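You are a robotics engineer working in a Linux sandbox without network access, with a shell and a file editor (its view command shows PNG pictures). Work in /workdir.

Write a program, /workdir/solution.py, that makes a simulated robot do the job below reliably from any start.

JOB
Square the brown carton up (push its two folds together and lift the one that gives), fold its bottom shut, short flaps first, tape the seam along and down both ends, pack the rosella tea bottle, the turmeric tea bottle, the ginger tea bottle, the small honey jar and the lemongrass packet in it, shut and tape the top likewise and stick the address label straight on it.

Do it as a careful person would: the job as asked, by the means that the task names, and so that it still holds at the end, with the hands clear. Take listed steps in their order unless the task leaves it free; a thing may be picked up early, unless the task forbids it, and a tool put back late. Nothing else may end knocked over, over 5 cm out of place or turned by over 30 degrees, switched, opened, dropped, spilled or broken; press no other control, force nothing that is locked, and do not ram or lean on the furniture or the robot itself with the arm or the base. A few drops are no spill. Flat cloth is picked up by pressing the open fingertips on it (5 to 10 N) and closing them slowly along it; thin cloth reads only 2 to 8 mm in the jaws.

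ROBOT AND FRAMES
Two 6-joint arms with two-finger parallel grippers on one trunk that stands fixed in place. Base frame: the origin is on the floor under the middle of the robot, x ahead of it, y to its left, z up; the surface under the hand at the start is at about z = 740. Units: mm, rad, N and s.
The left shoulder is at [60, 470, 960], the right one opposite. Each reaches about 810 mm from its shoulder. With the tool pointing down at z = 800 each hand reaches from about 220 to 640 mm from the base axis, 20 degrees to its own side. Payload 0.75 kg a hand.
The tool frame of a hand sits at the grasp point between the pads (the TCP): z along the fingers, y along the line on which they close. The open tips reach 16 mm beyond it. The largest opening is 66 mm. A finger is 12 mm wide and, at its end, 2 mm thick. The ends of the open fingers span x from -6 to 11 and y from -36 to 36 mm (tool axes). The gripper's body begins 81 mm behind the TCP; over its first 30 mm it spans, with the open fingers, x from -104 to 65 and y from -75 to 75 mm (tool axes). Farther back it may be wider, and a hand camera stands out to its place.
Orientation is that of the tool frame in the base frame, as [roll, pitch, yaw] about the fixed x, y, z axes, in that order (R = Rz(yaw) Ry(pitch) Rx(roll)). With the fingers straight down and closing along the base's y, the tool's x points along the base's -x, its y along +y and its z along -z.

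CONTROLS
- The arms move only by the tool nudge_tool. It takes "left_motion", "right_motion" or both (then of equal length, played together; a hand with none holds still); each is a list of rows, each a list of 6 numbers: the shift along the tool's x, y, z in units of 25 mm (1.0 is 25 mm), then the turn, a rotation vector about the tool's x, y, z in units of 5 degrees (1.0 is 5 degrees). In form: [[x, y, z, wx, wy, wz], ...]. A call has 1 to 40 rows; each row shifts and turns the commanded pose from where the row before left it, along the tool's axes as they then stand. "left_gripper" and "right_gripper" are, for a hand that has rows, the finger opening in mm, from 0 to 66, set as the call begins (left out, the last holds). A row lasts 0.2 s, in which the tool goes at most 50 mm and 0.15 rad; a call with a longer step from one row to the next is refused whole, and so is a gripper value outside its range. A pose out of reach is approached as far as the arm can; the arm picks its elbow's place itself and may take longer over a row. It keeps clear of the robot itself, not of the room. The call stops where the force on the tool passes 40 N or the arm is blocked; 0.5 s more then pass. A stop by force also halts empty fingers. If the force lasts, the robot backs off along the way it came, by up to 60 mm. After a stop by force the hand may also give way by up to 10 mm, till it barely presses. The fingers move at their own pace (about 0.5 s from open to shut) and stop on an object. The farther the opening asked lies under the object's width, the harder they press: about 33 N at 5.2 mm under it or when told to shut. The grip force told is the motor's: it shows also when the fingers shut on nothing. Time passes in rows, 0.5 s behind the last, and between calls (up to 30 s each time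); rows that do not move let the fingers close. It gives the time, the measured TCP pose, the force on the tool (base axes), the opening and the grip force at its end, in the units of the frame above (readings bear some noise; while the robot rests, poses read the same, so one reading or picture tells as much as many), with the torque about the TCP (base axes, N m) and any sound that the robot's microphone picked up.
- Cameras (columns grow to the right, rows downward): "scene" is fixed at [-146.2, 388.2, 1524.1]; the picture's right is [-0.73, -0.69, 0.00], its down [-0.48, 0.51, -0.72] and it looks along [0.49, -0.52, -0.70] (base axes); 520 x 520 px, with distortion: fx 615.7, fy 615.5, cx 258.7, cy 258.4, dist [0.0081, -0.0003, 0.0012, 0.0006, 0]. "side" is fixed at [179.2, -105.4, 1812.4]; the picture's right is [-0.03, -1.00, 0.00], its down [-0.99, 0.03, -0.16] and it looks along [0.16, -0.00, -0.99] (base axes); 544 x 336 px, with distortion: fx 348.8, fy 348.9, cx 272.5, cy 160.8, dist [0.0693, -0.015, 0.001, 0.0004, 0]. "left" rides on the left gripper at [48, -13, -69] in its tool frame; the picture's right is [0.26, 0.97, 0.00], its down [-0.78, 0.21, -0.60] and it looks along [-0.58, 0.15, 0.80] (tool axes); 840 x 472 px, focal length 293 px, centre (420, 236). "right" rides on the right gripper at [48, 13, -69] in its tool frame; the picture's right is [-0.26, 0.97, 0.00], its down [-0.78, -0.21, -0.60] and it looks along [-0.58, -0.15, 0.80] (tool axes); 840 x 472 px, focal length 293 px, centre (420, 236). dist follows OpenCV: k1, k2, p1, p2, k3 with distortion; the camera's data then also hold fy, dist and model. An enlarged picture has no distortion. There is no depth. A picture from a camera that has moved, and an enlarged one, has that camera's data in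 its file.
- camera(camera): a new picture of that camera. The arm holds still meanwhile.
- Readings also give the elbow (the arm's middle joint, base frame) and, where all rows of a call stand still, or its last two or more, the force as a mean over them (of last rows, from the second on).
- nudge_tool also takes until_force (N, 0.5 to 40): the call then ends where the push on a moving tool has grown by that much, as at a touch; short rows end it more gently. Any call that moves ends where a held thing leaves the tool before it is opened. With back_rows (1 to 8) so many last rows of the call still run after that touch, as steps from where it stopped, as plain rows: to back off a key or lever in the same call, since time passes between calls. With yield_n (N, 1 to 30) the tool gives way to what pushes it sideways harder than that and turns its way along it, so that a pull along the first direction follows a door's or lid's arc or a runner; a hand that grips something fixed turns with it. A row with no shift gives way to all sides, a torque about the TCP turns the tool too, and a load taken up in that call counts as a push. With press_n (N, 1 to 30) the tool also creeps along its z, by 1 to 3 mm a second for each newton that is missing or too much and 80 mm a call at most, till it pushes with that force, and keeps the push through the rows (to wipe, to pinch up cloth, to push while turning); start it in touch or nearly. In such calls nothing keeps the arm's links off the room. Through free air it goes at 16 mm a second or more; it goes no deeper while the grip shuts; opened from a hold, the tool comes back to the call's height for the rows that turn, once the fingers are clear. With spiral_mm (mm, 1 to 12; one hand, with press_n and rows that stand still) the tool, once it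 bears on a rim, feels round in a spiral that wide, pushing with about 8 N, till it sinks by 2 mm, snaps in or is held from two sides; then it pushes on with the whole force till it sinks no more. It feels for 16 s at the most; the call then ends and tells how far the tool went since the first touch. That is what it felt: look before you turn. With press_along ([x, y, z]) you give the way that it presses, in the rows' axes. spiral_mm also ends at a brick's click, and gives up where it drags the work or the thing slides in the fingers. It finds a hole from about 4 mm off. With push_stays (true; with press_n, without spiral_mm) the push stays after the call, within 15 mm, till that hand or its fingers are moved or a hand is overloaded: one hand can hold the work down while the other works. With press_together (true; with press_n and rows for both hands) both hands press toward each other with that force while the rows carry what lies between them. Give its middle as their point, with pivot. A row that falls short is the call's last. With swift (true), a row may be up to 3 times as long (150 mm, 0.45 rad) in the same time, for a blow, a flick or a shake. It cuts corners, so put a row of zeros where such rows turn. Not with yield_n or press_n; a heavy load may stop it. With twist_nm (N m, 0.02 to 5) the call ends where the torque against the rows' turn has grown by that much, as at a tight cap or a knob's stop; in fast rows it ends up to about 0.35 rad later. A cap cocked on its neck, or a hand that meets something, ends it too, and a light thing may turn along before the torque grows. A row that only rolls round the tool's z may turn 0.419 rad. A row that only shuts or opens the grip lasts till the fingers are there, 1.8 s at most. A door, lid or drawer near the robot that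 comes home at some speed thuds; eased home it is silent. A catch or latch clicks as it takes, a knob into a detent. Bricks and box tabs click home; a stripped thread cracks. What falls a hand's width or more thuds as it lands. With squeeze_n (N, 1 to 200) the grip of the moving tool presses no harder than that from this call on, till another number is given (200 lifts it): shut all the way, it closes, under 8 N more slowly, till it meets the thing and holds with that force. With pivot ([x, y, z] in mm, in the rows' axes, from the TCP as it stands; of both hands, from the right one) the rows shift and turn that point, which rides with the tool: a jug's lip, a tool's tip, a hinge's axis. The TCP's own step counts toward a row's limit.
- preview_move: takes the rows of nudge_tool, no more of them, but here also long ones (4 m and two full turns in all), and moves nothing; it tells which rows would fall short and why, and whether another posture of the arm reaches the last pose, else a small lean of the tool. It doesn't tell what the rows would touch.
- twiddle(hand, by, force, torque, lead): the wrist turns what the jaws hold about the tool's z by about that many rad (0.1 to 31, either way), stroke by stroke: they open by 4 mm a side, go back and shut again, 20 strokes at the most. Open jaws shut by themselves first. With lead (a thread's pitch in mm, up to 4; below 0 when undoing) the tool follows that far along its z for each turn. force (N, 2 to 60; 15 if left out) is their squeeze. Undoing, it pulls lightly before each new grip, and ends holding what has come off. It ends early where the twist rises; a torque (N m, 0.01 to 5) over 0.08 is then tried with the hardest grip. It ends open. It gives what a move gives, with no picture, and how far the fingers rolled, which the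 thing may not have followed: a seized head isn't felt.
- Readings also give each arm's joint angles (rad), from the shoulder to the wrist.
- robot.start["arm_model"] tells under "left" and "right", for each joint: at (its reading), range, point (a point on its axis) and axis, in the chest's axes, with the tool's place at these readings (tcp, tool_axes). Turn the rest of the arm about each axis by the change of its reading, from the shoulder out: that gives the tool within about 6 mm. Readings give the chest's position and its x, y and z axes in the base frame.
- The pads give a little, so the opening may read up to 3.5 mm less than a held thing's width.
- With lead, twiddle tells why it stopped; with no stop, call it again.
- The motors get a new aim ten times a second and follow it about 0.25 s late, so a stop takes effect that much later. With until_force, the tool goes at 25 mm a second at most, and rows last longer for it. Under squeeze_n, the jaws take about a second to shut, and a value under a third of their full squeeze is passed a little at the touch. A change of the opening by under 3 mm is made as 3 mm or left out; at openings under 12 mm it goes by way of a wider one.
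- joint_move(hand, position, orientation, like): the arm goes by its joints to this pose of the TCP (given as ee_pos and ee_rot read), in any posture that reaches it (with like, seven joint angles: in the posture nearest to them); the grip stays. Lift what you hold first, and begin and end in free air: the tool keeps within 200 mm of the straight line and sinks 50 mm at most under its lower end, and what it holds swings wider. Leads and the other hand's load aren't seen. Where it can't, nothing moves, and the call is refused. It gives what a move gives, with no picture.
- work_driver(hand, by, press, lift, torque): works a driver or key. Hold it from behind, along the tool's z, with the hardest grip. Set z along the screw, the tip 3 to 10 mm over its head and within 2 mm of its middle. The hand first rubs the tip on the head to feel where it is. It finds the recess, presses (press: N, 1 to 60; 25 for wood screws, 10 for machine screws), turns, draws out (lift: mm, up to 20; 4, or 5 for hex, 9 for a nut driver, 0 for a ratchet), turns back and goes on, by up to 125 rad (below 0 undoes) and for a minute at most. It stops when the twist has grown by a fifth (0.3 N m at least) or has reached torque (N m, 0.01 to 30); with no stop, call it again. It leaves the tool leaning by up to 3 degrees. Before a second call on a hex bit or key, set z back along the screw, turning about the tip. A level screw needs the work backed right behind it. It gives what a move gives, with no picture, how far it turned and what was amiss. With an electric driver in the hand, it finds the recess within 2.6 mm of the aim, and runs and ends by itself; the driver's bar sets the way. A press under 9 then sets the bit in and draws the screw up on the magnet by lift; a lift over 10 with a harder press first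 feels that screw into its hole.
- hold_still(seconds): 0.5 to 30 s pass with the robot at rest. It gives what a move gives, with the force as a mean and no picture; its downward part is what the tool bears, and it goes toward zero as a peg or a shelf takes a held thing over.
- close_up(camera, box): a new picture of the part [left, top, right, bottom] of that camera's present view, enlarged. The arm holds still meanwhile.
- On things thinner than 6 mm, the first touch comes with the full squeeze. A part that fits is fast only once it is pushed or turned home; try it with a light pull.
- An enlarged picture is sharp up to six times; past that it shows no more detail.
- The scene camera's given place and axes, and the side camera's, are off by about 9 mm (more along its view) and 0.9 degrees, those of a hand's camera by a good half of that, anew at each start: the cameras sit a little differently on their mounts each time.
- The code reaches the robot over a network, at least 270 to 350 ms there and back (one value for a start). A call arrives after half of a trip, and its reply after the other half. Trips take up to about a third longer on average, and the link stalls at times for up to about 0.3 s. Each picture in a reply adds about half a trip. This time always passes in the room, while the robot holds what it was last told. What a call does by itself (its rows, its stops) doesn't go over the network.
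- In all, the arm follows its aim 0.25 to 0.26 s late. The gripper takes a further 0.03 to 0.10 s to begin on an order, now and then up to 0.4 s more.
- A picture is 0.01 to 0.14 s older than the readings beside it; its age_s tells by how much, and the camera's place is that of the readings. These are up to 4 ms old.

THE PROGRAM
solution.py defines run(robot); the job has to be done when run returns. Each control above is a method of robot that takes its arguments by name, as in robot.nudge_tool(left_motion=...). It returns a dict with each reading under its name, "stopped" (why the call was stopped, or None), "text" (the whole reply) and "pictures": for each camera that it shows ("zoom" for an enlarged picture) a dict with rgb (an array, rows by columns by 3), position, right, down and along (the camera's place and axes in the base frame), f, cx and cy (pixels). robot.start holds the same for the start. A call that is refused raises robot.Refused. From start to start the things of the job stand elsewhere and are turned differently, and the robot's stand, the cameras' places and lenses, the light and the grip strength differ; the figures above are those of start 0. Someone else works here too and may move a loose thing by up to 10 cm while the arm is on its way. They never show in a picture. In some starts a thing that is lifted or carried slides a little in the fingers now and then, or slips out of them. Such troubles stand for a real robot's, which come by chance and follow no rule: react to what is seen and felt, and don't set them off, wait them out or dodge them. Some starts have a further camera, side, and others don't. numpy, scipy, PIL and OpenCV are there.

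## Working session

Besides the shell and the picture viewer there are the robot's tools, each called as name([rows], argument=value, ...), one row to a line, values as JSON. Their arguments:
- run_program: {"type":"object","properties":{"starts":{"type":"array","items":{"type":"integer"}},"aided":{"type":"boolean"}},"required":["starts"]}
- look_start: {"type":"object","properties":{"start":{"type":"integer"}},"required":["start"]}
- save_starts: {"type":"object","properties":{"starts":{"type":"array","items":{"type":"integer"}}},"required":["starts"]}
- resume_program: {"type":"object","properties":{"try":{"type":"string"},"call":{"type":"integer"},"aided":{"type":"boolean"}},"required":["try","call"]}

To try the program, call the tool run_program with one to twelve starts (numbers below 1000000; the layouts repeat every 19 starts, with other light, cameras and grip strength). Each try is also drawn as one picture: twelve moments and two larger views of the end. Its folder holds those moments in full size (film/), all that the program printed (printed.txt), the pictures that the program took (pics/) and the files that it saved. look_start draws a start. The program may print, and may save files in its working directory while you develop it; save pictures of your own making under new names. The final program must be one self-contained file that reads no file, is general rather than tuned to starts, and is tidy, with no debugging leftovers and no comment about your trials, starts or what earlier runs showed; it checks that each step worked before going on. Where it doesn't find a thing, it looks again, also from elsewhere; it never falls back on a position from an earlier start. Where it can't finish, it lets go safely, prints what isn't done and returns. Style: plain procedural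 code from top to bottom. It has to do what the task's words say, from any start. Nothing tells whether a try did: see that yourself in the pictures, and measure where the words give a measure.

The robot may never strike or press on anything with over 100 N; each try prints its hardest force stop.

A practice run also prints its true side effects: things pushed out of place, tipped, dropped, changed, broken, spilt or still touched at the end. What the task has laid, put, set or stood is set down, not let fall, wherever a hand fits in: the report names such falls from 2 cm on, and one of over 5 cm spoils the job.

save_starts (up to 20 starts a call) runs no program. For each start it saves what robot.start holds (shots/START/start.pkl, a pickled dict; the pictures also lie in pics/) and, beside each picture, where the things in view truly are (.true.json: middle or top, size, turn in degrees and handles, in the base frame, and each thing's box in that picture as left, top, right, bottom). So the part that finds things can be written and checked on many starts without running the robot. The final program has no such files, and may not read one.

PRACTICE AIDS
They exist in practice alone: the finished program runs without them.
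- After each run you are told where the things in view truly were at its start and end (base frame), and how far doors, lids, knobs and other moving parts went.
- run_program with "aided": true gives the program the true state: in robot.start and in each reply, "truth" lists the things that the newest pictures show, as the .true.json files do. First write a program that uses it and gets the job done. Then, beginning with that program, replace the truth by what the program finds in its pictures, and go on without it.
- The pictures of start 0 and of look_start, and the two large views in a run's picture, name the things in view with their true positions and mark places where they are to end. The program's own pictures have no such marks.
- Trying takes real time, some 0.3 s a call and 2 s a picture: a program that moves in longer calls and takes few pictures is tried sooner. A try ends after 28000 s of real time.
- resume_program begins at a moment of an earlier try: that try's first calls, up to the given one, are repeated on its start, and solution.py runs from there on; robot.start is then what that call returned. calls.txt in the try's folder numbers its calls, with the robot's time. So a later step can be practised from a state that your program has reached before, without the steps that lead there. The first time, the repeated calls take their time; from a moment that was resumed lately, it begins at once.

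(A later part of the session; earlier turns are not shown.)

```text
start 153: the program ran to its end; ended at 2372 s after 1210 calls; force stops 0; side effects: none; picture: runs/121_start153/film.png
truly, at the start (base frame, mm): rosella tea bottle middle [373.0, 212.0, 795.0], turned 42.0 degrees; brown carton inside top [454.0, -147.0, 818.0], turned -90.0 degrees; turmeric tea bottle middle [348.0, 60.0, 795.0], turned -10.0 degrees; ginger tea bottle middle [414.0, 282.0, 795.0], turned 37.0 degrees; small honey jar middle [532.0, 16.0, 772.0], turned 161.0 degrees; lemongrass packet middle [429.0, 115.0, 770.0], turned 114.0 degrees; address label middle [578.0, 125.0, 815.0], turned -90.0 degrees; label feeder middle [604.0, 125.0, 777.0], turned -90.0 degrees; brown carton left bottom flap middle [414.0, -112.0, 748.0], turned to 0.0 degrees (shut 90.0, open 0.0); brown carton front bottom flap middle [410.0, -147.0, 742.0], turned to 0.0 degrees (shut 90.0, open 0.0); brown carton left wall middle [514.0, -111.0, 748.0], turned to 2.0 degrees (shut 90.0, open 0.0); brown carton back bottom flap middle [411.0, -297.0, 751.0], turned to 0.0 degrees (shut 90.0, open 0.0); brown carton right bottom flap middle [416.0, -332.0, 744.0], turned to -0.0 degrees (shut 90.0, open 0.0); brown carton back wall middle [515.0, -296.0, 751.0], turned to 178.0 degrees (shut 90.0, open 0.0)
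truly, at the end (base frame, mm): brown carton middle [333.0, -229.0, 807.0], turned 157.0 degrees; rosella tea bottle middle [367.0, -103.0, 799.0], turned 61.0 degrees; brown carton inside top [363.0, -159.0, 748.0], turned 157.0 degrees; turmeric tea bottle middle [351.0, -204.0, 799.0], turned -172.0 degrees; ginger tea bottle middle [347.0, -155.0, 799.0], turned 6.0 degrees; small honey jar middle [395.0, -143.0, 778.0], turned -164.0 degrees; lemongrass packet middle [315.0, -108.0, 777.0], turned 66.0 degrees; address label middle [347.0, -193.0, 875.0], turned -113.0 degrees; brown carton front top flap middle [348.0, -194.0, 873.0], turned to 90.4 degrees (shut 90.0, open 0.0); brown carton left top flap middle [429.0, -188.0, 865.0], turned to 95.8 degrees (shut 90.0, open 0.0); blue tape gun middle [460.0, -519.0, 769.0], turned 10.0 degrees; brown carton left wall middle [464.0, -202.0, 807.0], turned to 88.5 degrees (shut 90.0, open 0.0); brown carton back top flap middle [375.0, -122.0, 873.0], turned to 90.3 degrees (shut 90.0, open 0.0); brown carton right top flap middle [294.0, -128.0, 869.0], turned to 90.5 degrees (shut 90.0, open 0.0); brown carton front bottom flap middle [348.0, -194.0, 742.0], turned to 90.0 degrees (shut 90.0, open 0.0); brown carton left bottom flap middle [429.0, -188.0, 745.0], turned to 89.7 degrees (shut 90.0, open 0.0)
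truly, parts that move: brown carton left bottom flap turns from 90 (shut) to 0 (open) degrees: 0 at the start, 0 to 158.9 on the way, 89.7 at the end; brown carton front bottom flap turns from 90 (shut) to 0 (open) degrees: 0 at the start, 0 to 90.4 on the way, 90 at the end; brown carton left wall turns from 90 (shut) to 0 (open) degrees: 2 at the start, 2 to 135 on the way, 88.5 at the end; brown carton back bottom flap turns from 90 (shut) to 0 (open) degrees: 0 at the start, -10.7 to 90.5 on the way, 90 at the end; brown carton right bottom flap turns from 90 (shut) to 0 (open) degrees: -0 at the start, -0 to 165.6 on the way, 89.7 at the end; brown carton back wall turns from 90 (shut) to 0 (open) degrees: 178 at the start, 45 to 178 on the way, 91.5 at the end; brown carton right wall turns from 90 (shut) to 0 (open) degrees: 2 at the start, 2 to 135 on the way, 88.5 at the end; brown carton back top flap turns from 90 (shut) to 0 (open) degrees: 0 at the start, -73.2 to 90.5 on the way, 90.3 at the end
The carton is packed, taped and labelled.

start 154: the program ran to its end; ended at 2167 s after 1108 calls; force stops 0; side effects: none; picture: runs/121_start154/film.png
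truly, at the start (base frame, mm): brown carton middle [413.0, -225.0, 742.0], turned -90.0 degrees; rosella tea bottle middle [325.0, 134.0, 795.0], turned -125.0 degrees; brown carton inside top [353.0, -225.0, 818.0], turned -90.0 degrees; turmeric tea bottle middle [366.0, -50.0, 795.0], turned 175.0 degrees; ginger tea bottle middle [323.0, 33.0, 795.0], turned -106.0 degrees; small honey jar middle [443.0, -49.0, 772.0], turned 48.0 degrees; lemongrass packet middle [414.0, 103.0, 770.0], turned -32.0 degrees; address label middle [528.0, 25.0, 815.0], turned -90.0 degrees; brown carton back wall middle [413.0, -375.0, 751.0], turned to 178.0 degrees (shut 90.0, open 0.0); label feeder middle [554.0, 25.0, 777.0], turned -90.0 degrees; brown carton back bottom flap middle [309.0, -375.0, 751.0], turned to 0.0 degrees (shut 90.0, open 0.0); brown carton right wall middle [413.0, -410.0, 744.0], turned to 2.0 degrees (shut 90.0, open 0.0); brown carton back top flap middle [517.0, -375.0, 751.0], turned to 0.0 degrees (shut 90.0, open 0.0); brown carton right bottom flap middle [313.0, -410.0, 744.0], turned to -0.0 degrees (shut 90.0, open 0.0); brown carton left wall middle [413.0, -190.0, 748.0], turned to 2.0 degrees (shut 90.0, open 0.0); brown carton right top flap middle [513.0, -410.0, 744.0], turned to -0.0 degrees (shut 90.0, open 0.0)
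truly, at the end (base frame, mm): brown carton middle [313.0, -236.0, 807.0], turned 156.0 degrees; rosella tea bottle middle [347.0, -117.0, 799.0], turned -125.0 degrees; brown carton inside top [345.0, -165.0, 748.0], turned 156.0 degrees; turmeric tea bottle middle [330.0, -165.0, 799.0], turned -113.0 degrees; ginger tea bottle middle [336.0, -215.0, 799.0], turned 92.0 degrees; small honey jar middle [375.0, -155.0, 778.0], turned -5.0 degrees; lemongrass packet middle [297.0, -117.0, 777.0], turned 64.0 degrees; address label middle [332.0, -195.0, 875.0], turned -114.0 degrees; brown carton front top flap middle [329.0, -201.0, 873.0], turned to 90.2 degrees (shut 90.0, open 0.0); brown carton left top flap middle [410.0, -195.0, 865.0], turned to 95.5 degrees (shut 90.0, open 0.0); blue tape gun middle [406.0, -617.0, 769.0], turned 12.0 degrees; brown carton left wall middle [445.0, -210.0, 807.0], turned to 88.6 degrees (shut 90.0, open 0.0); brown carton back top flap middle [357.0, -129.0, 873.0], turned to 90.3 degrees (shut 90.0, open 0.0); brown carton right top flap middle [276.0, -134.0, 869.0], turned to 90.0 degrees (shut 90.0, open 0.0); brown carton front bottom flap middle [329.0, -201.0, 742.0], turned to 90.0 degrees (shut 90.0, open 0.0); brown carton left bottom flap middle [410.0, -195.0, 745.0], turned to 89.7 degrees (shut 90.0, open 0.0)
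truly, parts that move: brown carton back wall turns from 90 (shut) to 0 (open) degrees: 178 at the start, 45 to 178 on the way, 91.4 at the end; brown carton back bottom flap turns from 90 (shut) to 0 (open) degrees: 0 at the start, -7.9 to 90.5 on the way, 90 at the end; brown carton right wall turns from 90 (shut) to 0 (open) degrees: 2 at the start, 2 to 135 on the way, 88.6 at the end; brown carton back top flap turns from 90 (shut) to 0 (open) degrees: 0 at the start, -74.5 to 90.4 on the way, 90.3 at the end; brown carton right bottom flap turns from 90 (shut) to 0 (open) degrees: -0 at the start, -0 to 167.6 on the way, 89.7 at the end; brown carton left wall turns from 90 (shut) to 0 (open) degrees: 2 at the start, 2 to 135 on the way, 88.6 at the end; brown carton right top flap turns from 90 (shut) to 0 (open) degrees: -0 at the start, -0 to 143.7 on the way, 90 at the end; brown carton front bottom flap turns from 90 (shut) to 0 (open) degrees: 0 at the start, 0 to 90.4 on the way, 90 at the end
The carton is packed, taped and labelled.

start 155: the program ran to its end; ended at 2060 s after 1062 calls; force stops 1, the hardest at 40 N; side effects: none; picture: runs/121_start155/film.png
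truly, at the start (base frame, mm): brown carton middle [349.0, -175.0, 742.0], turned -75.0 degrees; rosella tea bottle middle [310.0, 1.0, 795.0], turned 140.0 degrees; brown carton inside top [291.0, -190.0, 818.0], turned -75.0 degrees; turmeric tea bottle middle [402.0, 162.0, 795.0], turned 49.0 degrees; ginger tea bottle middle [344.0, 283.0, 795.0], turned -18.0 degrees; small honey jar middle [407.0, 50.0, 772.0], turned -82.0 degrees; lemongrass packet middle [466.0, 251.0, 770.0], turned 174.0 degrees; address label middle [572.0, 131.0, 815.0], turned -82.0 degrees; brown carton left wall middle [340.0, -141.0, 748.0], turned to 2.0 degrees (shut 90.0, open 0.0); brown carton left bottom flap middle [243.0, -167.0, 748.0], turned to 0.0 degrees (shut 90.0, open 0.0); brown carton front bottom flap middle [249.0, -202.0, 742.0], turned to 0.0 degrees (shut 90.0, open 0.0); brown carton left top flap middle [436.0, -114.0, 748.0], turned to 0.0 degrees (shut 90.0, open 0.0); brown carton front top flap middle [449.0, -147.0, 742.0], turned to 0.0 degrees (shut 90.0, open 0.0); brown carton back wall middle [388.0, -319.0, 751.0], turned to 178.0 degrees (shut 90.0, open 0.0); brown carton back bottom flap middle [288.0, -347.0, 751.0], turned to 0.0 degrees (shut 90.0, open 0.0); brown carton back top flap middle [489.0, -292.0, 751.0], turned to 0.0 degrees (shut 90.0, open 0.0)
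truly, at the end (base frame, mm): brown carton middle [327.0, -234.0, 807.0], turned 157.0 degrees; rosella tea bottle middle [358.0, -111.0, 799.0], turned 139.0 degrees; brown carton inside top [357.0, -163.0, 748.0], turned 157.0 degrees; turmeric tea bottle middle [340.0, -165.0, 799.0], turned 24.0 degrees; ginger tea bottle middle [343.0, -213.0, 799.0], turned -178.0 degrees; small honey jar middle [384.0, -147.0, 778.0], turned -65.0 degrees; lemongrass packet middle [311.0, -117.0, 777.0], turned -109.0 degrees; address label middle [343.0, -195.0, 875.0], turned -112.0 degrees; brown carton front top flap middle [342.0, -199.0, 873.0], turned to 90.3 degrees (shut 90.0, open 0.0); brown carton left top flap middle [422.0, -192.0, 865.0], turned to 96.3 degrees (shut 90.0, open 0.0); blue tape gun middle [459.0, -555.0, 769.0], turned 26.0 degrees; brown carton left wall middle [457.0, -205.0, 807.0], turned to 87.4 degrees (shut 90.0, open 0.0); brown carton back top flap middle [366.0, -125.0, 873.0], turned to 90.3 degrees (shut 90.0, open 0.0); brown carton right top flap middle [287.0, -132.0, 869.0], turned to 90.0 degrees (shut 90.0, open 0.0); brown carton front bottom flap middle [342.0, -199.0, 742.0], turned to 90.0 degrees (shut 90.0, open 0.0); brown carton left bottom flap middle [421.0, -192.0, 745.0], turned to 89.7 degrees (shut 90.0, open 0.0)
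truly, parts that move: brown carton left wall turns from 90 (shut) to 0 (open) degrees: 2 at the start, 2 to 135 on the way, 87.4 at the end; brown carton left bottom flap turns from 90 (shut) to 0 (open) degrees: 0 at the start, 0 to 160.4 on the way, 89.7 at the end; brown carton front bottom flap turns from 90 (shut) to 0 (open) degrees: 0 at the start, 0 to 90.4 on the way, 90 at the end; brown carton left top flap turns from 90 (shut) to 0 (open) degrees: 0 at the start, 0 to 166 on the way, 96.3 at the end; brown carton front top flap turns from 90 (shut) to 0 (open) degrees: 0 at the start, -70.2 to 90.5 on the way, 90.3 at the end; brown carton back wall turns from 90 (shut) to 0 (open) degrees: 178 at the start, 45 to 178 on the way, 92.6 at the end; brown carton back bottom flap turns from 90 (shut) to 0 (open) degrees: 0 at the start, -8.2 to 90.4 on the way, 90 at the end; brown carton back top flap turns from 90 (shut) to 0 (open) degrees: 0 at the start, -76.7 to 90.4 on the way, 90.3 at the end
The carton is packed, taped and labelled.

start 156: the program ran to its end; ended at 2134 s after 1108 calls; force stops 0; side effects: none; picture: runs/121_start156/film.png
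truly, at the start (base frame, mm): brown carton middle [307.0, -240.0, 742.0], turned -79.0 degrees; rosella tea bottle middle [242.0, -38.0, 795.0], turned -93.0 degrees; brown carton inside top [249.0, -251.0, 818.0], turned -79.0 degrees; turmeric tea bottle middle [342.0, -54.0, 795.0], turned 116.0 degrees; ginger tea bottle middle [240.0, 22.0, 795.0], turned -80.0 degrees; small honey jar middle [380.0, 49.0, 772.0], turned 95.0 degrees; lemongrass packet middle [361.0, 185.0, 770.0], turned -157.0 degrees; address label middle [511.0, -7.0, 815.0], turned -122.0 degrees; label feeder middle [533.0, -21.0, 777.0], turned -122.0 degrees; brown carton left top flap middle [399.0, -187.0, 748.0], turned to 0.0 degrees (shut 90.0, open 0.0); brown carton left wall middle [301.0, -206.0, 748.0], turned to 2.0 degrees (shut 90.0, open 0.0); brown carton front top flap middle [409.0, -221.0, 742.0], turned to 0.0 degrees (shut 90.0, open 0.0); brown carton back top flap middle [437.0, -368.0, 751.0], turned to 0.0 degrees (shut 90.0, open 0.0); brown carton back wall middle [335.0, -387.0, 751.0], turned to 178.0 degrees (shut 90.0, open 0.0); brown carton right top flap middle [439.0, -404.0, 744.0], turned to -0.0 degrees (shut 90.0, open 0.0); brown carton right wall middle [341.0, -422.0, 744.0], turned to 2.0 degrees (shut 90.0, open 0.0)
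truly, at the end (base frame, mm): brown carton middle [330.0, -232.0, 807.0], turned 157.0 degrees; rosella tea bottle middle [353.0, -212.0, 799.0], turned 126.0 degrees; brown carton inside top [360.0, -162.0, 748.0], turned 157.0 degrees; turmeric tea bottle middle [343.0, -158.0, 799.0], turned 117.0 degrees; ginger tea bottle middle [362.0, -109.0, 799.0], turned -100.0 degrees; small honey jar middle [390.0, -148.0, 778.0], turned 25.0 degrees; lemongrass packet middle [311.0, -115.0, 777.0], turned -113.0 degrees; address label middle [344.0, -192.0, 875.0], turned -113.0 degrees; brown carton front top flap middle [344.0, -197.0, 873.0], turned to 90.3 degrees (shut 90.0, open 0.0); brown carton left top flap middle [424.0, -191.0, 865.0], turned to 95.8 degrees (shut 90.0, open 0.0); blue tape gun middle [404.0, -637.0, 769.0], turned 23.0 degrees; brown carton left wall middle [460.0, -204.0, 807.0], turned to 87.4 degrees (shut 90.0, open 0.0); brown carton back top flap middle [369.0, -124.0, 873.0], turned to 90.3 degrees (shut 90.0, open 0.0); brown carton right top flap middle [289.0, -130.0, 869.0], turned to 90.0 degrees (shut 90.0, open 0.0); brown carton front bottom flap middle [344.0, -197.0, 742.0], turned to 90.0 degrees (shut 90.0, open 0.0); brown carton left bottom flap middle [424.0, -191.0, 745.0], turned to 89.7 degrees (shut 90.0, open 0.0)
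truly, parts that move: brown carton left top flap turns from 90 (shut) to 0 (open) degrees: 0 at the start, 0 to 164.9 on the way, 95.8 at the end; brown carton left wall turns from 90 (shut) to 0 (open) degrees: 2 at the start, 2 to 135 on the way, 87.4 at the end; brown carton front top flap turns from 90 (shut) to 0 (open) degrees: 0 at the start, -68.2 to 90.4 on the way, 90.3 at the end; brown carton back top flap turns from 90 (shut) to 0 (open) degrees: 0 at the start, -73.7 to 90.4 on the way, 90.3 at the end; brown carton back wall turns from 90 (shut) to 0 (open) degrees: 178 at the start, 45 to 178 on the way, 92.6 at the end; brown carton right top flap turns from 90 (shut) to 0 (open) degrees: -0 at the start, -0 to 143.8 on the way, 90 at the end; brown carton right wall turns from 90 (shut) to 0 (open) degrees: 2 at the start, 2 to 135 on the way, 87.4 at the end; brown carton back bottom flap turns from 90 (shut) to 0 (open) degrees: 0 at the start, -10.7 to 90.5 on the way, 90 at the end
The carton is packed, taped and labelled.

start 157: the program ran to its end; ended at 2042 s after 1079 calls; force stops 1, the hardest at 40 N; side effects: none; picture: runs/121_start157/film.png
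truly, at the start (base frame, mm): brown carton middle [303.0, -240.0, 742.0], turned -93.0 degrees; rosella tea bottle middle [306.0, 74.0, 795.0], turned 113.0 degrees; brown carton inside top [244.0, -237.0, 818.0], turned -93.0 degrees; turmeric tea bottle middle [214.0, 20.0, 795.0], turned 29.0 degrees; ginger tea bottle middle [246.0, 174.0, 795.0], turned 57.0 degrees; small honey jar middle [311.0, -2.0, 772.0], turned 112.0 degrees; lemongrass packet middle [370.0, 187.0, 770.0], turned 152.0 degrees; address label middle [446.0, -7.0, 815.0], turned -108.0 degrees; label feeder middle [470.0, -15.0, 777.0], turned -108.0 degrees; brown carton left wall middle [305.0, -205.0, 748.0], turned to 2.0 degrees (shut 90.0, open 0.0); brown carton left bottom flap middle [205.0, -200.0, 748.0], turned to 0.0 degrees (shut 90.0, open 0.0); brown carton left top flap middle [405.0, -210.0, 748.0], turned to 0.0 degrees (shut 90.0, open 0.0); brown carton front bottom flap middle [199.0, -235.0, 742.0], turned to 0.0 degrees (shut 90.0, open 0.0); brown carton front top flap middle [407.0, -245.0, 742.0], turned to 0.0 degrees (shut 90.0, open 0.0); brown carton back wall middle [296.0, -390.0, 751.0], turned to 178.0 degrees (shut 90.0, open 0.0); brown carton back bottom flap middle [192.0, -385.0, 751.0], turned to 0.0 degrees (shut 90.0, open 0.0)
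truly, at the end (base frame, mm): brown carton middle [323.0, -235.0, 807.0], turned 157.0 degrees; rosella tea bottle middle [349.0, -213.0, 799.0], turned -65.0 degrees; brown carton inside top [352.0, -164.0, 748.0], turned 157.0 degrees; turmeric tea bottle middle [359.0, -116.0, 799.0], turned 83.0 degrees; ginger tea bottle middle [344.0, -164.0, 799.0], turned 43.0 degrees; small honey jar middle [389.0, -151.0, 779.0], turned 147.0 degrees; lemongrass packet middle [306.0, -120.0, 777.0], turned 66.0 degrees; address label middle [335.0, -191.0, 875.0], turned -112.0 degrees; brown carton front top flap middle [338.0, -200.0, 873.0], turned to 90.3 degrees (shut 90.0, open 0.0); brown carton left top flap middle [418.0, -193.0, 867.0], turned to 92.9 degrees (shut 90.0, open 0.0); blue tape gun middle [407.0, -613.0, 769.0], turned -2.0 degrees; brown carton left wall middle [453.0, -206.0, 807.0], turned to 88.1 degrees (shut 90.0, open 0.0); brown carton back top flap middle [363.0, -127.0, 873.0], turned to 90.3 degrees (shut 90.0, open 0.0); brown carton right top flap middle [283.0, -133.0, 869.0], turned to 90.0 degrees (shut 90.0, open 0.0); brown carton front bottom flap middle [338.0, -200.0, 742.0], turned to 90.0 degrees (shut 90.0, open 0.0); brown carton left bottom flap middle [418.0, -193.0, 745.0], turned to 89.7 degrees (shut 90.0, open 0.0)
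truly, parts that move: brown carton left wall turns from 90 (shut) to 0 (open) degrees: 2 at the start, 2 to 134.9 on the way, 88.1 at the end; brown carton left bottom flap turns from 90 (shut) to 0 (open) degrees: 0 at the start, 0 to 163.8 on the way, 89.7 at the end; brown carton left top flap turns from 90 (shut) to 0 (open) degrees: 0 at the start, 0 to 164 on the way, 92.9 at the end; brown carton front bottom flap turns from 90 (shut) to 0 (open) degrees: 0 at the start, 0 to 90.4 on the way, 90 at the end; brown carton front top flap turns from 90 (shut) to 0 (open) degrees: 0 at the start, -69.2 to 90.4 on the way, 90.3 at the end; brown carton back wall turns from 90 (shut) to 0 (open) degrees: 178 at the start, 45.1 to 178 on the way, 91.9 at the end; brown carton back bottom flap turns from 90 (shut) to 0 (open) degrees: 0 at the start, -8.6 to 90.5 on the way, 90 at the end; brown carton back top flap turns from 90 (shut) to 0 (open) degrees: 0 at the start, -74.5 to 90.4 on the way, 90.3 at the end
The carton is packed, taped and labelled.

start 158: the program ran to its end; ended at 2120 s after 1096 calls; force stops 0; side effects: none; picture: runs/121_start158/film.png
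truly, at the start (base frame, mm): brown carton middle [363.0, -175.0, 742.0], turned -90.0 degrees; rosella tea bottle middle [500.0, -28.0, 795.0], turned 103.0 degrees; brown carton inside top [303.0, -175.0, 818.0], turned -90.0 degrees; turmeric tea bottle middle [288.0, 209.0, 795.0], turned 49.0 degrees; ginger tea bottle middle [360.0, 232.0, 795.0], turned -72.0 degrees; small honey jar middle [352.0, -26.0, 772.0], turned -101.0 degrees; lemongrass packet middle [356.0, 114.0, 770.0], turned 95.0 degrees; address label middle [478.0, 75.0, 815.0], turned -90.0 degrees; brown carton left wall middle [363.0, -140.0, 748.0], turned to 2.0 degrees (shut 90.0, open 0.0); brown carton left top flap middle [463.0, -140.0, 748.0], turned to 0.0 degrees (shut 90.0, open 0.0); brown carton left bottom flap middle [263.0, -140.0, 748.0], turned to 0.0 degrees (shut 90.0, open 0.0); brown carton front top flap middle [467.0, -175.0, 742.0], turned to 0.0 degrees (shut 90.0, open 0.0); brown carton front bottom flap middle [259.0, -175.0, 742.0], turned to 0.0 degrees (shut 90.0, open 0.0); brown carton back wall middle [363.0, -325.0, 751.0], turned to 178.0 degrees (shut 90.0, open 0.0); brown carton back top flap middle [467.0, -325.0, 751.0], turned to 0.0 degrees (shut 90.0, open 0.0); brown carton back bottom flap middle [259.0, -325.0, 751.0], turned to 0.0 degrees (shut 90.0, open 0.0)
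truly, at the end (base frame, mm): brown carton middle [309.0, -242.0, 807.0], turned 155.0 degrees; rosella tea bottle middle [329.0, -173.0, 799.0], turned -31.0 degrees; brown carton inside top [342.0, -172.0, 748.0], turned 155.0 degrees; turmeric tea bottle middle [348.0, -118.0, 799.0], turned 66.0 degrees; ginger tea bottle middle [323.0, -221.0, 799.0], turned 124.0 degrees; small honey jar middle [372.0, -157.0, 778.0], turned -129.0 degrees; lemongrass packet middle [295.0, -125.0, 777.0], turned 65.0 degrees; address label middle [327.0, -201.0, 875.0], turned -114.0 degrees; brown carton front top flap middle [325.0, -207.0, 873.0], turned to 90.4 degrees (shut 90.0, open 0.0); brown carton left top flap middle [406.0, -203.0, 865.0], turned to 95.8 degrees (shut 90.0, open 0.0); blue tape gun middle [364.0, -568.0, 769.0], turned 12.0 degrees; brown carton left wall middle [441.0, -218.0, 807.0], turned to 88.4 degrees (shut 90.0, open 0.0); brown carton back top flap middle [354.0, -135.0, 873.0], turned to 90.3 degrees (shut 90.0, open 0.0); brown carton right top flap middle [273.0, -139.0, 869.0], turned to 90.6 degrees (shut 90.0, open 0.0); brown carton front bottom flap middle [325.0, -207.0, 742.0], turned to 90.0 degrees (shut 90.0, open 0.0); brown carton left bottom flap middle [406.0, -203.0, 745.0], turned to 89.7 degrees (shut 90.0, open 0.0)
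truly, parts that move: brown carton left wall turns from 90 (shut) to 0 (open) degrees: 2 at the start, 2 to 135 on the way, 88.4 at the end; brown carton left top flap turns from 90 (shut) to 0 (open) degrees: 0 at the start, 0 to 168 on the way, 95.8 at the end; brown carton left bottom flap turns from 90 (shut) to 0 (open) degrees: 0 at the start, 0 to 164.8 on the way, 89.7 at the end; brown carton front top flap turns from 90 (shut) to 0 (open) degrees: 0 at the start, -68.9 to 90.6 on the way, 90.4 at the end; brown carton front bottom flap turns from 90 (shut) to 0 (open) degrees: 0 at the start, 0 to 90.4 on the way, 90 at the end; brown carton back wall turns from 90 (shut) to 0 (open) degrees: 178 at the start, 45 to 178 on the way, 91.6 at the end; brown carton back top flap turns from 90 (shut) to 0 (open) degrees: 0 at the start, -76.2 to 90.4 on the way, 90.3 at the end; brown carton back bottom flap turns from 90 (shut) to 0 (open) degrees: 0 at the start, -10 to 90.5 on the way, 90 at the end
The carton is packed, taped and labelled.

start 159: the program ran to its end; ended at 2161 s after 1119 calls; force stops 0; side effects: none; picture: runs/121_start159/film.png
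truly, at the start (base frame, mm): brown carton middle [435.0, -127.0, 742.0], turned -52.0 degrees; rosella tea bottle middle [343.0, 58.0, 795.0], turned -72.0 degrees; brown carton inside top [388.0, -163.0, 818.0], turned -52.0 degrees; turmeric tea bottle middle [323.0, 186.0, 795.0], turned -159.0 degrees; ginger tea bottle middle [353.0, 306.0, 795.0], turned 105.0 degrees; small honey jar middle [450.0, 105.0, 772.0], turned -12.0 degrees; lemongrass packet middle [451.0, 286.0, 770.0], turned -63.0 degrees; address label middle [611.0, 149.0, 815.0], turned -107.0 degrees; brown carton left bottom flap middle [335.0, -160.0, 748.0], turned to 0.0 degrees (shut 90.0, open 0.0); brown carton left top flap middle [493.0, -37.0, 748.0], turned to 0.0 degrees (shut 90.0, open 0.0); brown carton left wall middle [414.0, -99.0, 748.0], turned to 2.0 degrees (shut 90.0, open 0.0); brown carton front bottom flap middle [353.0, -190.0, 742.0], turned to 0.0 degrees (shut 90.0, open 0.0); brown carton front top flap middle [517.0, -63.0, 742.0], turned to 0.0 degrees (shut 90.0, open 0.0); label feeder middle [636.0, 141.0, 777.0], turned -107.0 degrees; brown carton back bottom flap middle [446.0, -309.0, 751.0], turned to 0.0 degrees (shut 90.0, open 0.0); brown carton back wall middle [528.0, -245.0, 751.0], turned to 178.0 degrees (shut 90.0, open 0.0)
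truly, at the end (base frame, mm): brown carton middle [336.0, -231.0, 807.0], turned 157.0 degrees; rosella tea bottle middle [370.0, -108.0, 799.0], turned -158.0 degrees; brown carton inside top [366.0, -160.0, 748.0], turned 157.0 degrees; turmeric tea bottle middle [355.0, -156.0, 799.0], turned -179.0 degrees; ginger tea bottle middle [347.0, -207.0, 799.0], turned -162.0 degrees; small honey jar middle [399.0, -144.0, 778.0], turned 67.0 degrees; lemongrass packet middle [316.0, -113.0, 777.0], turned 66.0 degrees; address label middle [352.0, -194.0, 875.0], turned -115.0 degrees; brown carton front top flap middle [351.0, -196.0, 873.0], turned to 90.3 degrees (shut 90.0, open 0.0); brown carton left top flap middle [432.0, -189.0, 867.0], turned to 93.9 degrees (shut 90.0, open 0.0); blue tape gun middle [527.0, -477.0, 769.0], turned 4.0 degrees; brown carton left wall middle [468.0, -203.0, 807.0], turned to 88.9 degrees (shut 90.0, open 0.0); brown carton back top flap middle [378.0, -124.0, 873.0], turned to 90.3 degrees (shut 90.0, open 0.0); brown carton right top flap middle [297.0, -131.0, 869.0], turned to 90.0 degrees (shut 90.0, open 0.0); brown carton front bottom flap middle [351.0, -196.0, 742.0], turned to 90.0 degrees (shut 90.0, open 0.0); brown carton left bottom flap middle [432.0, -189.0, 745.0], turned to 89.7 degrees (shut 90.0, open 0.0)
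truly, parts that move: brown carton left bottom flap turns from 90 (shut) to 0 (open) degrees: 0 at the start, 0 to 160.4 on the way, 89.7 at the end; brown carton left top flap turns from 90 (shut) to 0 (open) degrees: 0 at the start, 0 to 166 on the way, 93.9 at the end; brown carton left wall turns from 90 (shut) to 0 (open) degrees: 2 at the start, 2 to 135 on the way, 88.9 at the end; brown carton front bottom flap turns from 90 (shut) to 0 (open) degrees: 0 at the start, 0 to 90.5 on the way, 90 at the end; brown carton front top flap turns from 90 (shut) to 0 (open) degrees: 0 at the start, -69.8 to 90.4 on the way, 90.3 at the end; brown carton back bottom flap turns from 90 (shut) to 0 (open) degrees: 0 at the start, -11.9 to 90.5 on the way, 90 at the end; brown carton back wall turns from 90 (shut) to 0 (open) degrees: 178 at the start, 45 to 178 on the way, 91.1 at the end; brown carton right bottom flap turns from 90 (shut) to 0 (open) degrees: -0 at the start, -0 to 166.9 on the way, 89.7 at the end
The carton is packed, taped and labelled.
```

```bash
cd /workdir/dev; cmp ../solution.py bak121/solution_final.py && echo same; python3 ver.py 121 150 151 152 153 154; ls ../runs/121_start149; cat ../runs/121_start149/printed.txt | head -50
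```

```text
same
ok
calls.txt
film
film.png
pics
printed.txt
solution.py
Looking again, because the packet is not where it was.
Looking again, because a move was stopped (left hand out of reach, approached as far as the arm can).
Looking again, because a move was stopped (left hand out of reach, approached as far as the arm can).
Looking again, because a move was stopped (left hand out of reach, approached as far as the arm can).
Looking again, because a move was stopped (left hand out of reach, approached as far as the arm can).
Looking again, because a move was stopped (left hand out of reach, approached as far as the arm can).
Looking again, because a move was stopped (left hand out of reach, approached as far as the arm can).
Looking again, because a move was stopped (left hand out of reach, approached as far as the arm can).
Looking again, because a move was stopped (left hand out of reach, approached as far as the arm can).
Looking again, because a move was stopped (left hand out of reach, approached as far as the arm can).
Looking again, because a move was stopped (left hand out of reach, approached as far as the arm can).
Looking again, because a move was stopped (left hand out of reach, approached as far as the arm can).
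Looking again, because a move was stopped (left hand out of reach, approached as far as the arm can).
Looking again, because a move was stopped (left hand out of reach, approached as far as the arm can).
Looking again, because a move was stopped (left hand out of reach, approached as far as the arm can).
Looking again, because a move was stopped (left hand out of reach, approached as far as the arm can).
Looking again, because a move was stopped (left hand out of reach, approached as far as the arm can).
Looking again, because a move was stopped (left hand out of reach, approached as far as the arm can).
Looking again, because a move was stopped (left hand out of reach, approached as far as the arm can).
Looking again, because a move was stopped (left hand out of reach, approached as far as the arm can).
Looking again, because a move was stopped (left hand out of reach, approached as far as the arm can).
Looking again, because a move was stopped (left hand out of reach, approached as far as the arm can).
Stopped because the goods cannot all be packed. Not done: packing, folding the top, taping the top, sticking the label on.
```

View /tmp/a.png

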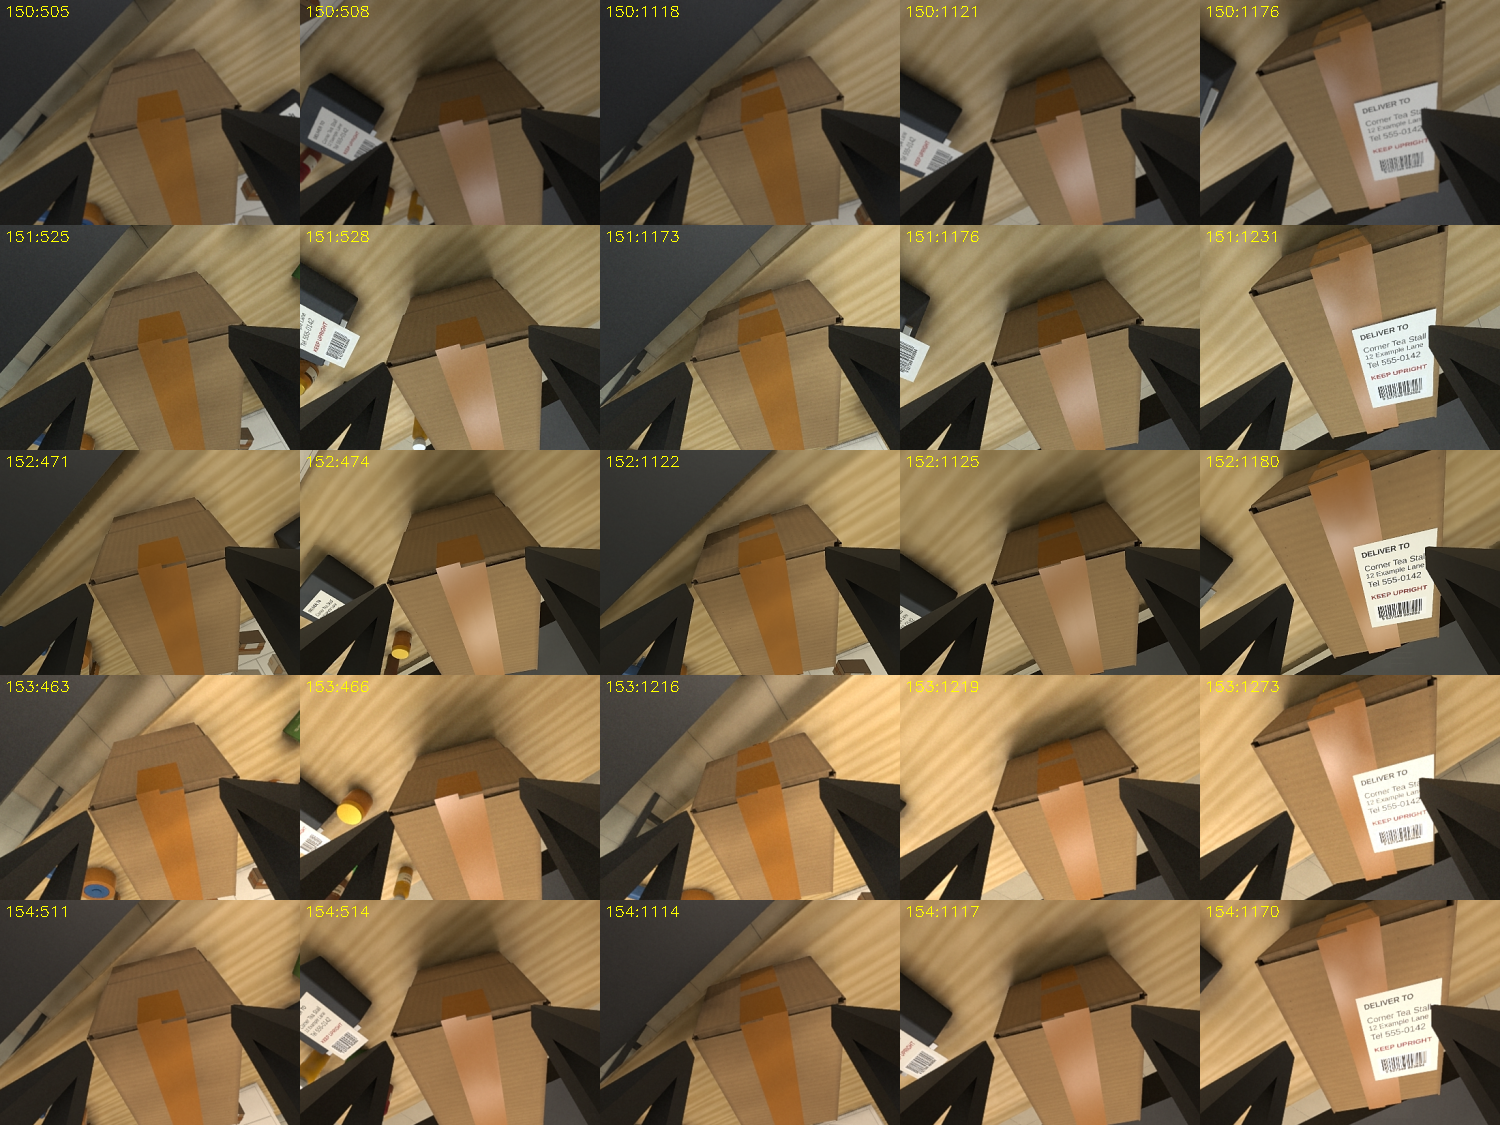

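```bash
cd /workdir/dev; python3 ver.py 121 155 156 157 158 159 148; tail -80 ../runs/121_start149/calls.txt | cut -c1-260
```

```text
ok
992 1775.3 s camera
993 1775.9 s close_up
994 1776.4 s close_up
995 1778.9 s nudge_tool
996 1780.5 s joint_move
997 1782.1 s joint_move
998 1784.1 s joint_move
999 1784.4 s close_up
1000 1785.0 s close_up
1001 1785.5 s camera
1002 1786.0 s camera
1003 1789.6 s nudge_tool
1004 1791.2 s joint_move
1005 1792.9 s joint_move
1006 1795.4 s nudge_tool
1007 1796.4 s nudge_tool
1008 1797.5 s nudge_tool
1009 1797.8 s camera
1010 1799.3 s nudge_tool
1011 1800.6 s nudge_tool
1012 1802.8 s nudge_tool
1013 1805.0 s joint_move
1014 1807.1 s joint_move
1015 1807.5 s camera
1016 1810.0 s joint_move
1017 1812.4 s joint_move
1018 1812.7 s camera
1019 1813.3 s close_up
1020 1813.8 s close_up
1021 1816.7 s nudge_tool
1022 1818.3 s joint_move
1023 1819.9 s joint_move
1024 1821.9 s joint_move
1025 1822.2 s close_up
1026 1822.8 s close_up
1027 1823.3 s camera
1028 1823.9 s camera
1029 1827.5 s nudge_tool
1030 1829.2 s joint_move
1031 1830.8 s joint_move
1032 1833.3 s nudge_tool
1033 1835.6 s nudge_tool
1034 1837.7 s joint_move
1035 1839.8 s joint_move
1036 1840.2 s camera
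1037 1842.8 s joint_move
1038 1845.1 s joint_move
1039 1845.5 s camera
1040 1846.0 s close_up
1041 1846.6 s close_up
1042 1849.0 s nudge_tool
1043 1850.6 s joint_move
1044 1852.2 s joint_move
1045 1854.1 s joint_move
1046 1854.5 s close_up
1047 1855.0 s close_up
1048 1855.6 s camera
1049 1856.1 s camera
1050 1859.7 s nudge_tool
1051 1861.3 s joint_move
1052 1862.9 s joint_move
1053 1865.6 s nudge_tool
1054 1866.6 s nudge_tool
1055 1867.7 s nudge_tool
1056 1869.0 s nudge_tool
1057 1871.2 s nudge_tool
1058 1873.3 s joint_move
1059 1875.5 s joint_move
1060 1875.8 s camera
1061 1878.4 s joint_move
1062 1880.7 s joint_move
1063 1881.1 s camera
1064 1881.7 s close_up
1065 1882.2 s close_up
1066 1885.1 s nudge_tool
1067 1887.3 s nudge_tool
1068 1889.4 s joint_move
1069 1891.9 s nudge_tool
1070 1894.2 s nudge_tool
1071 1896.1 s joint_move
```

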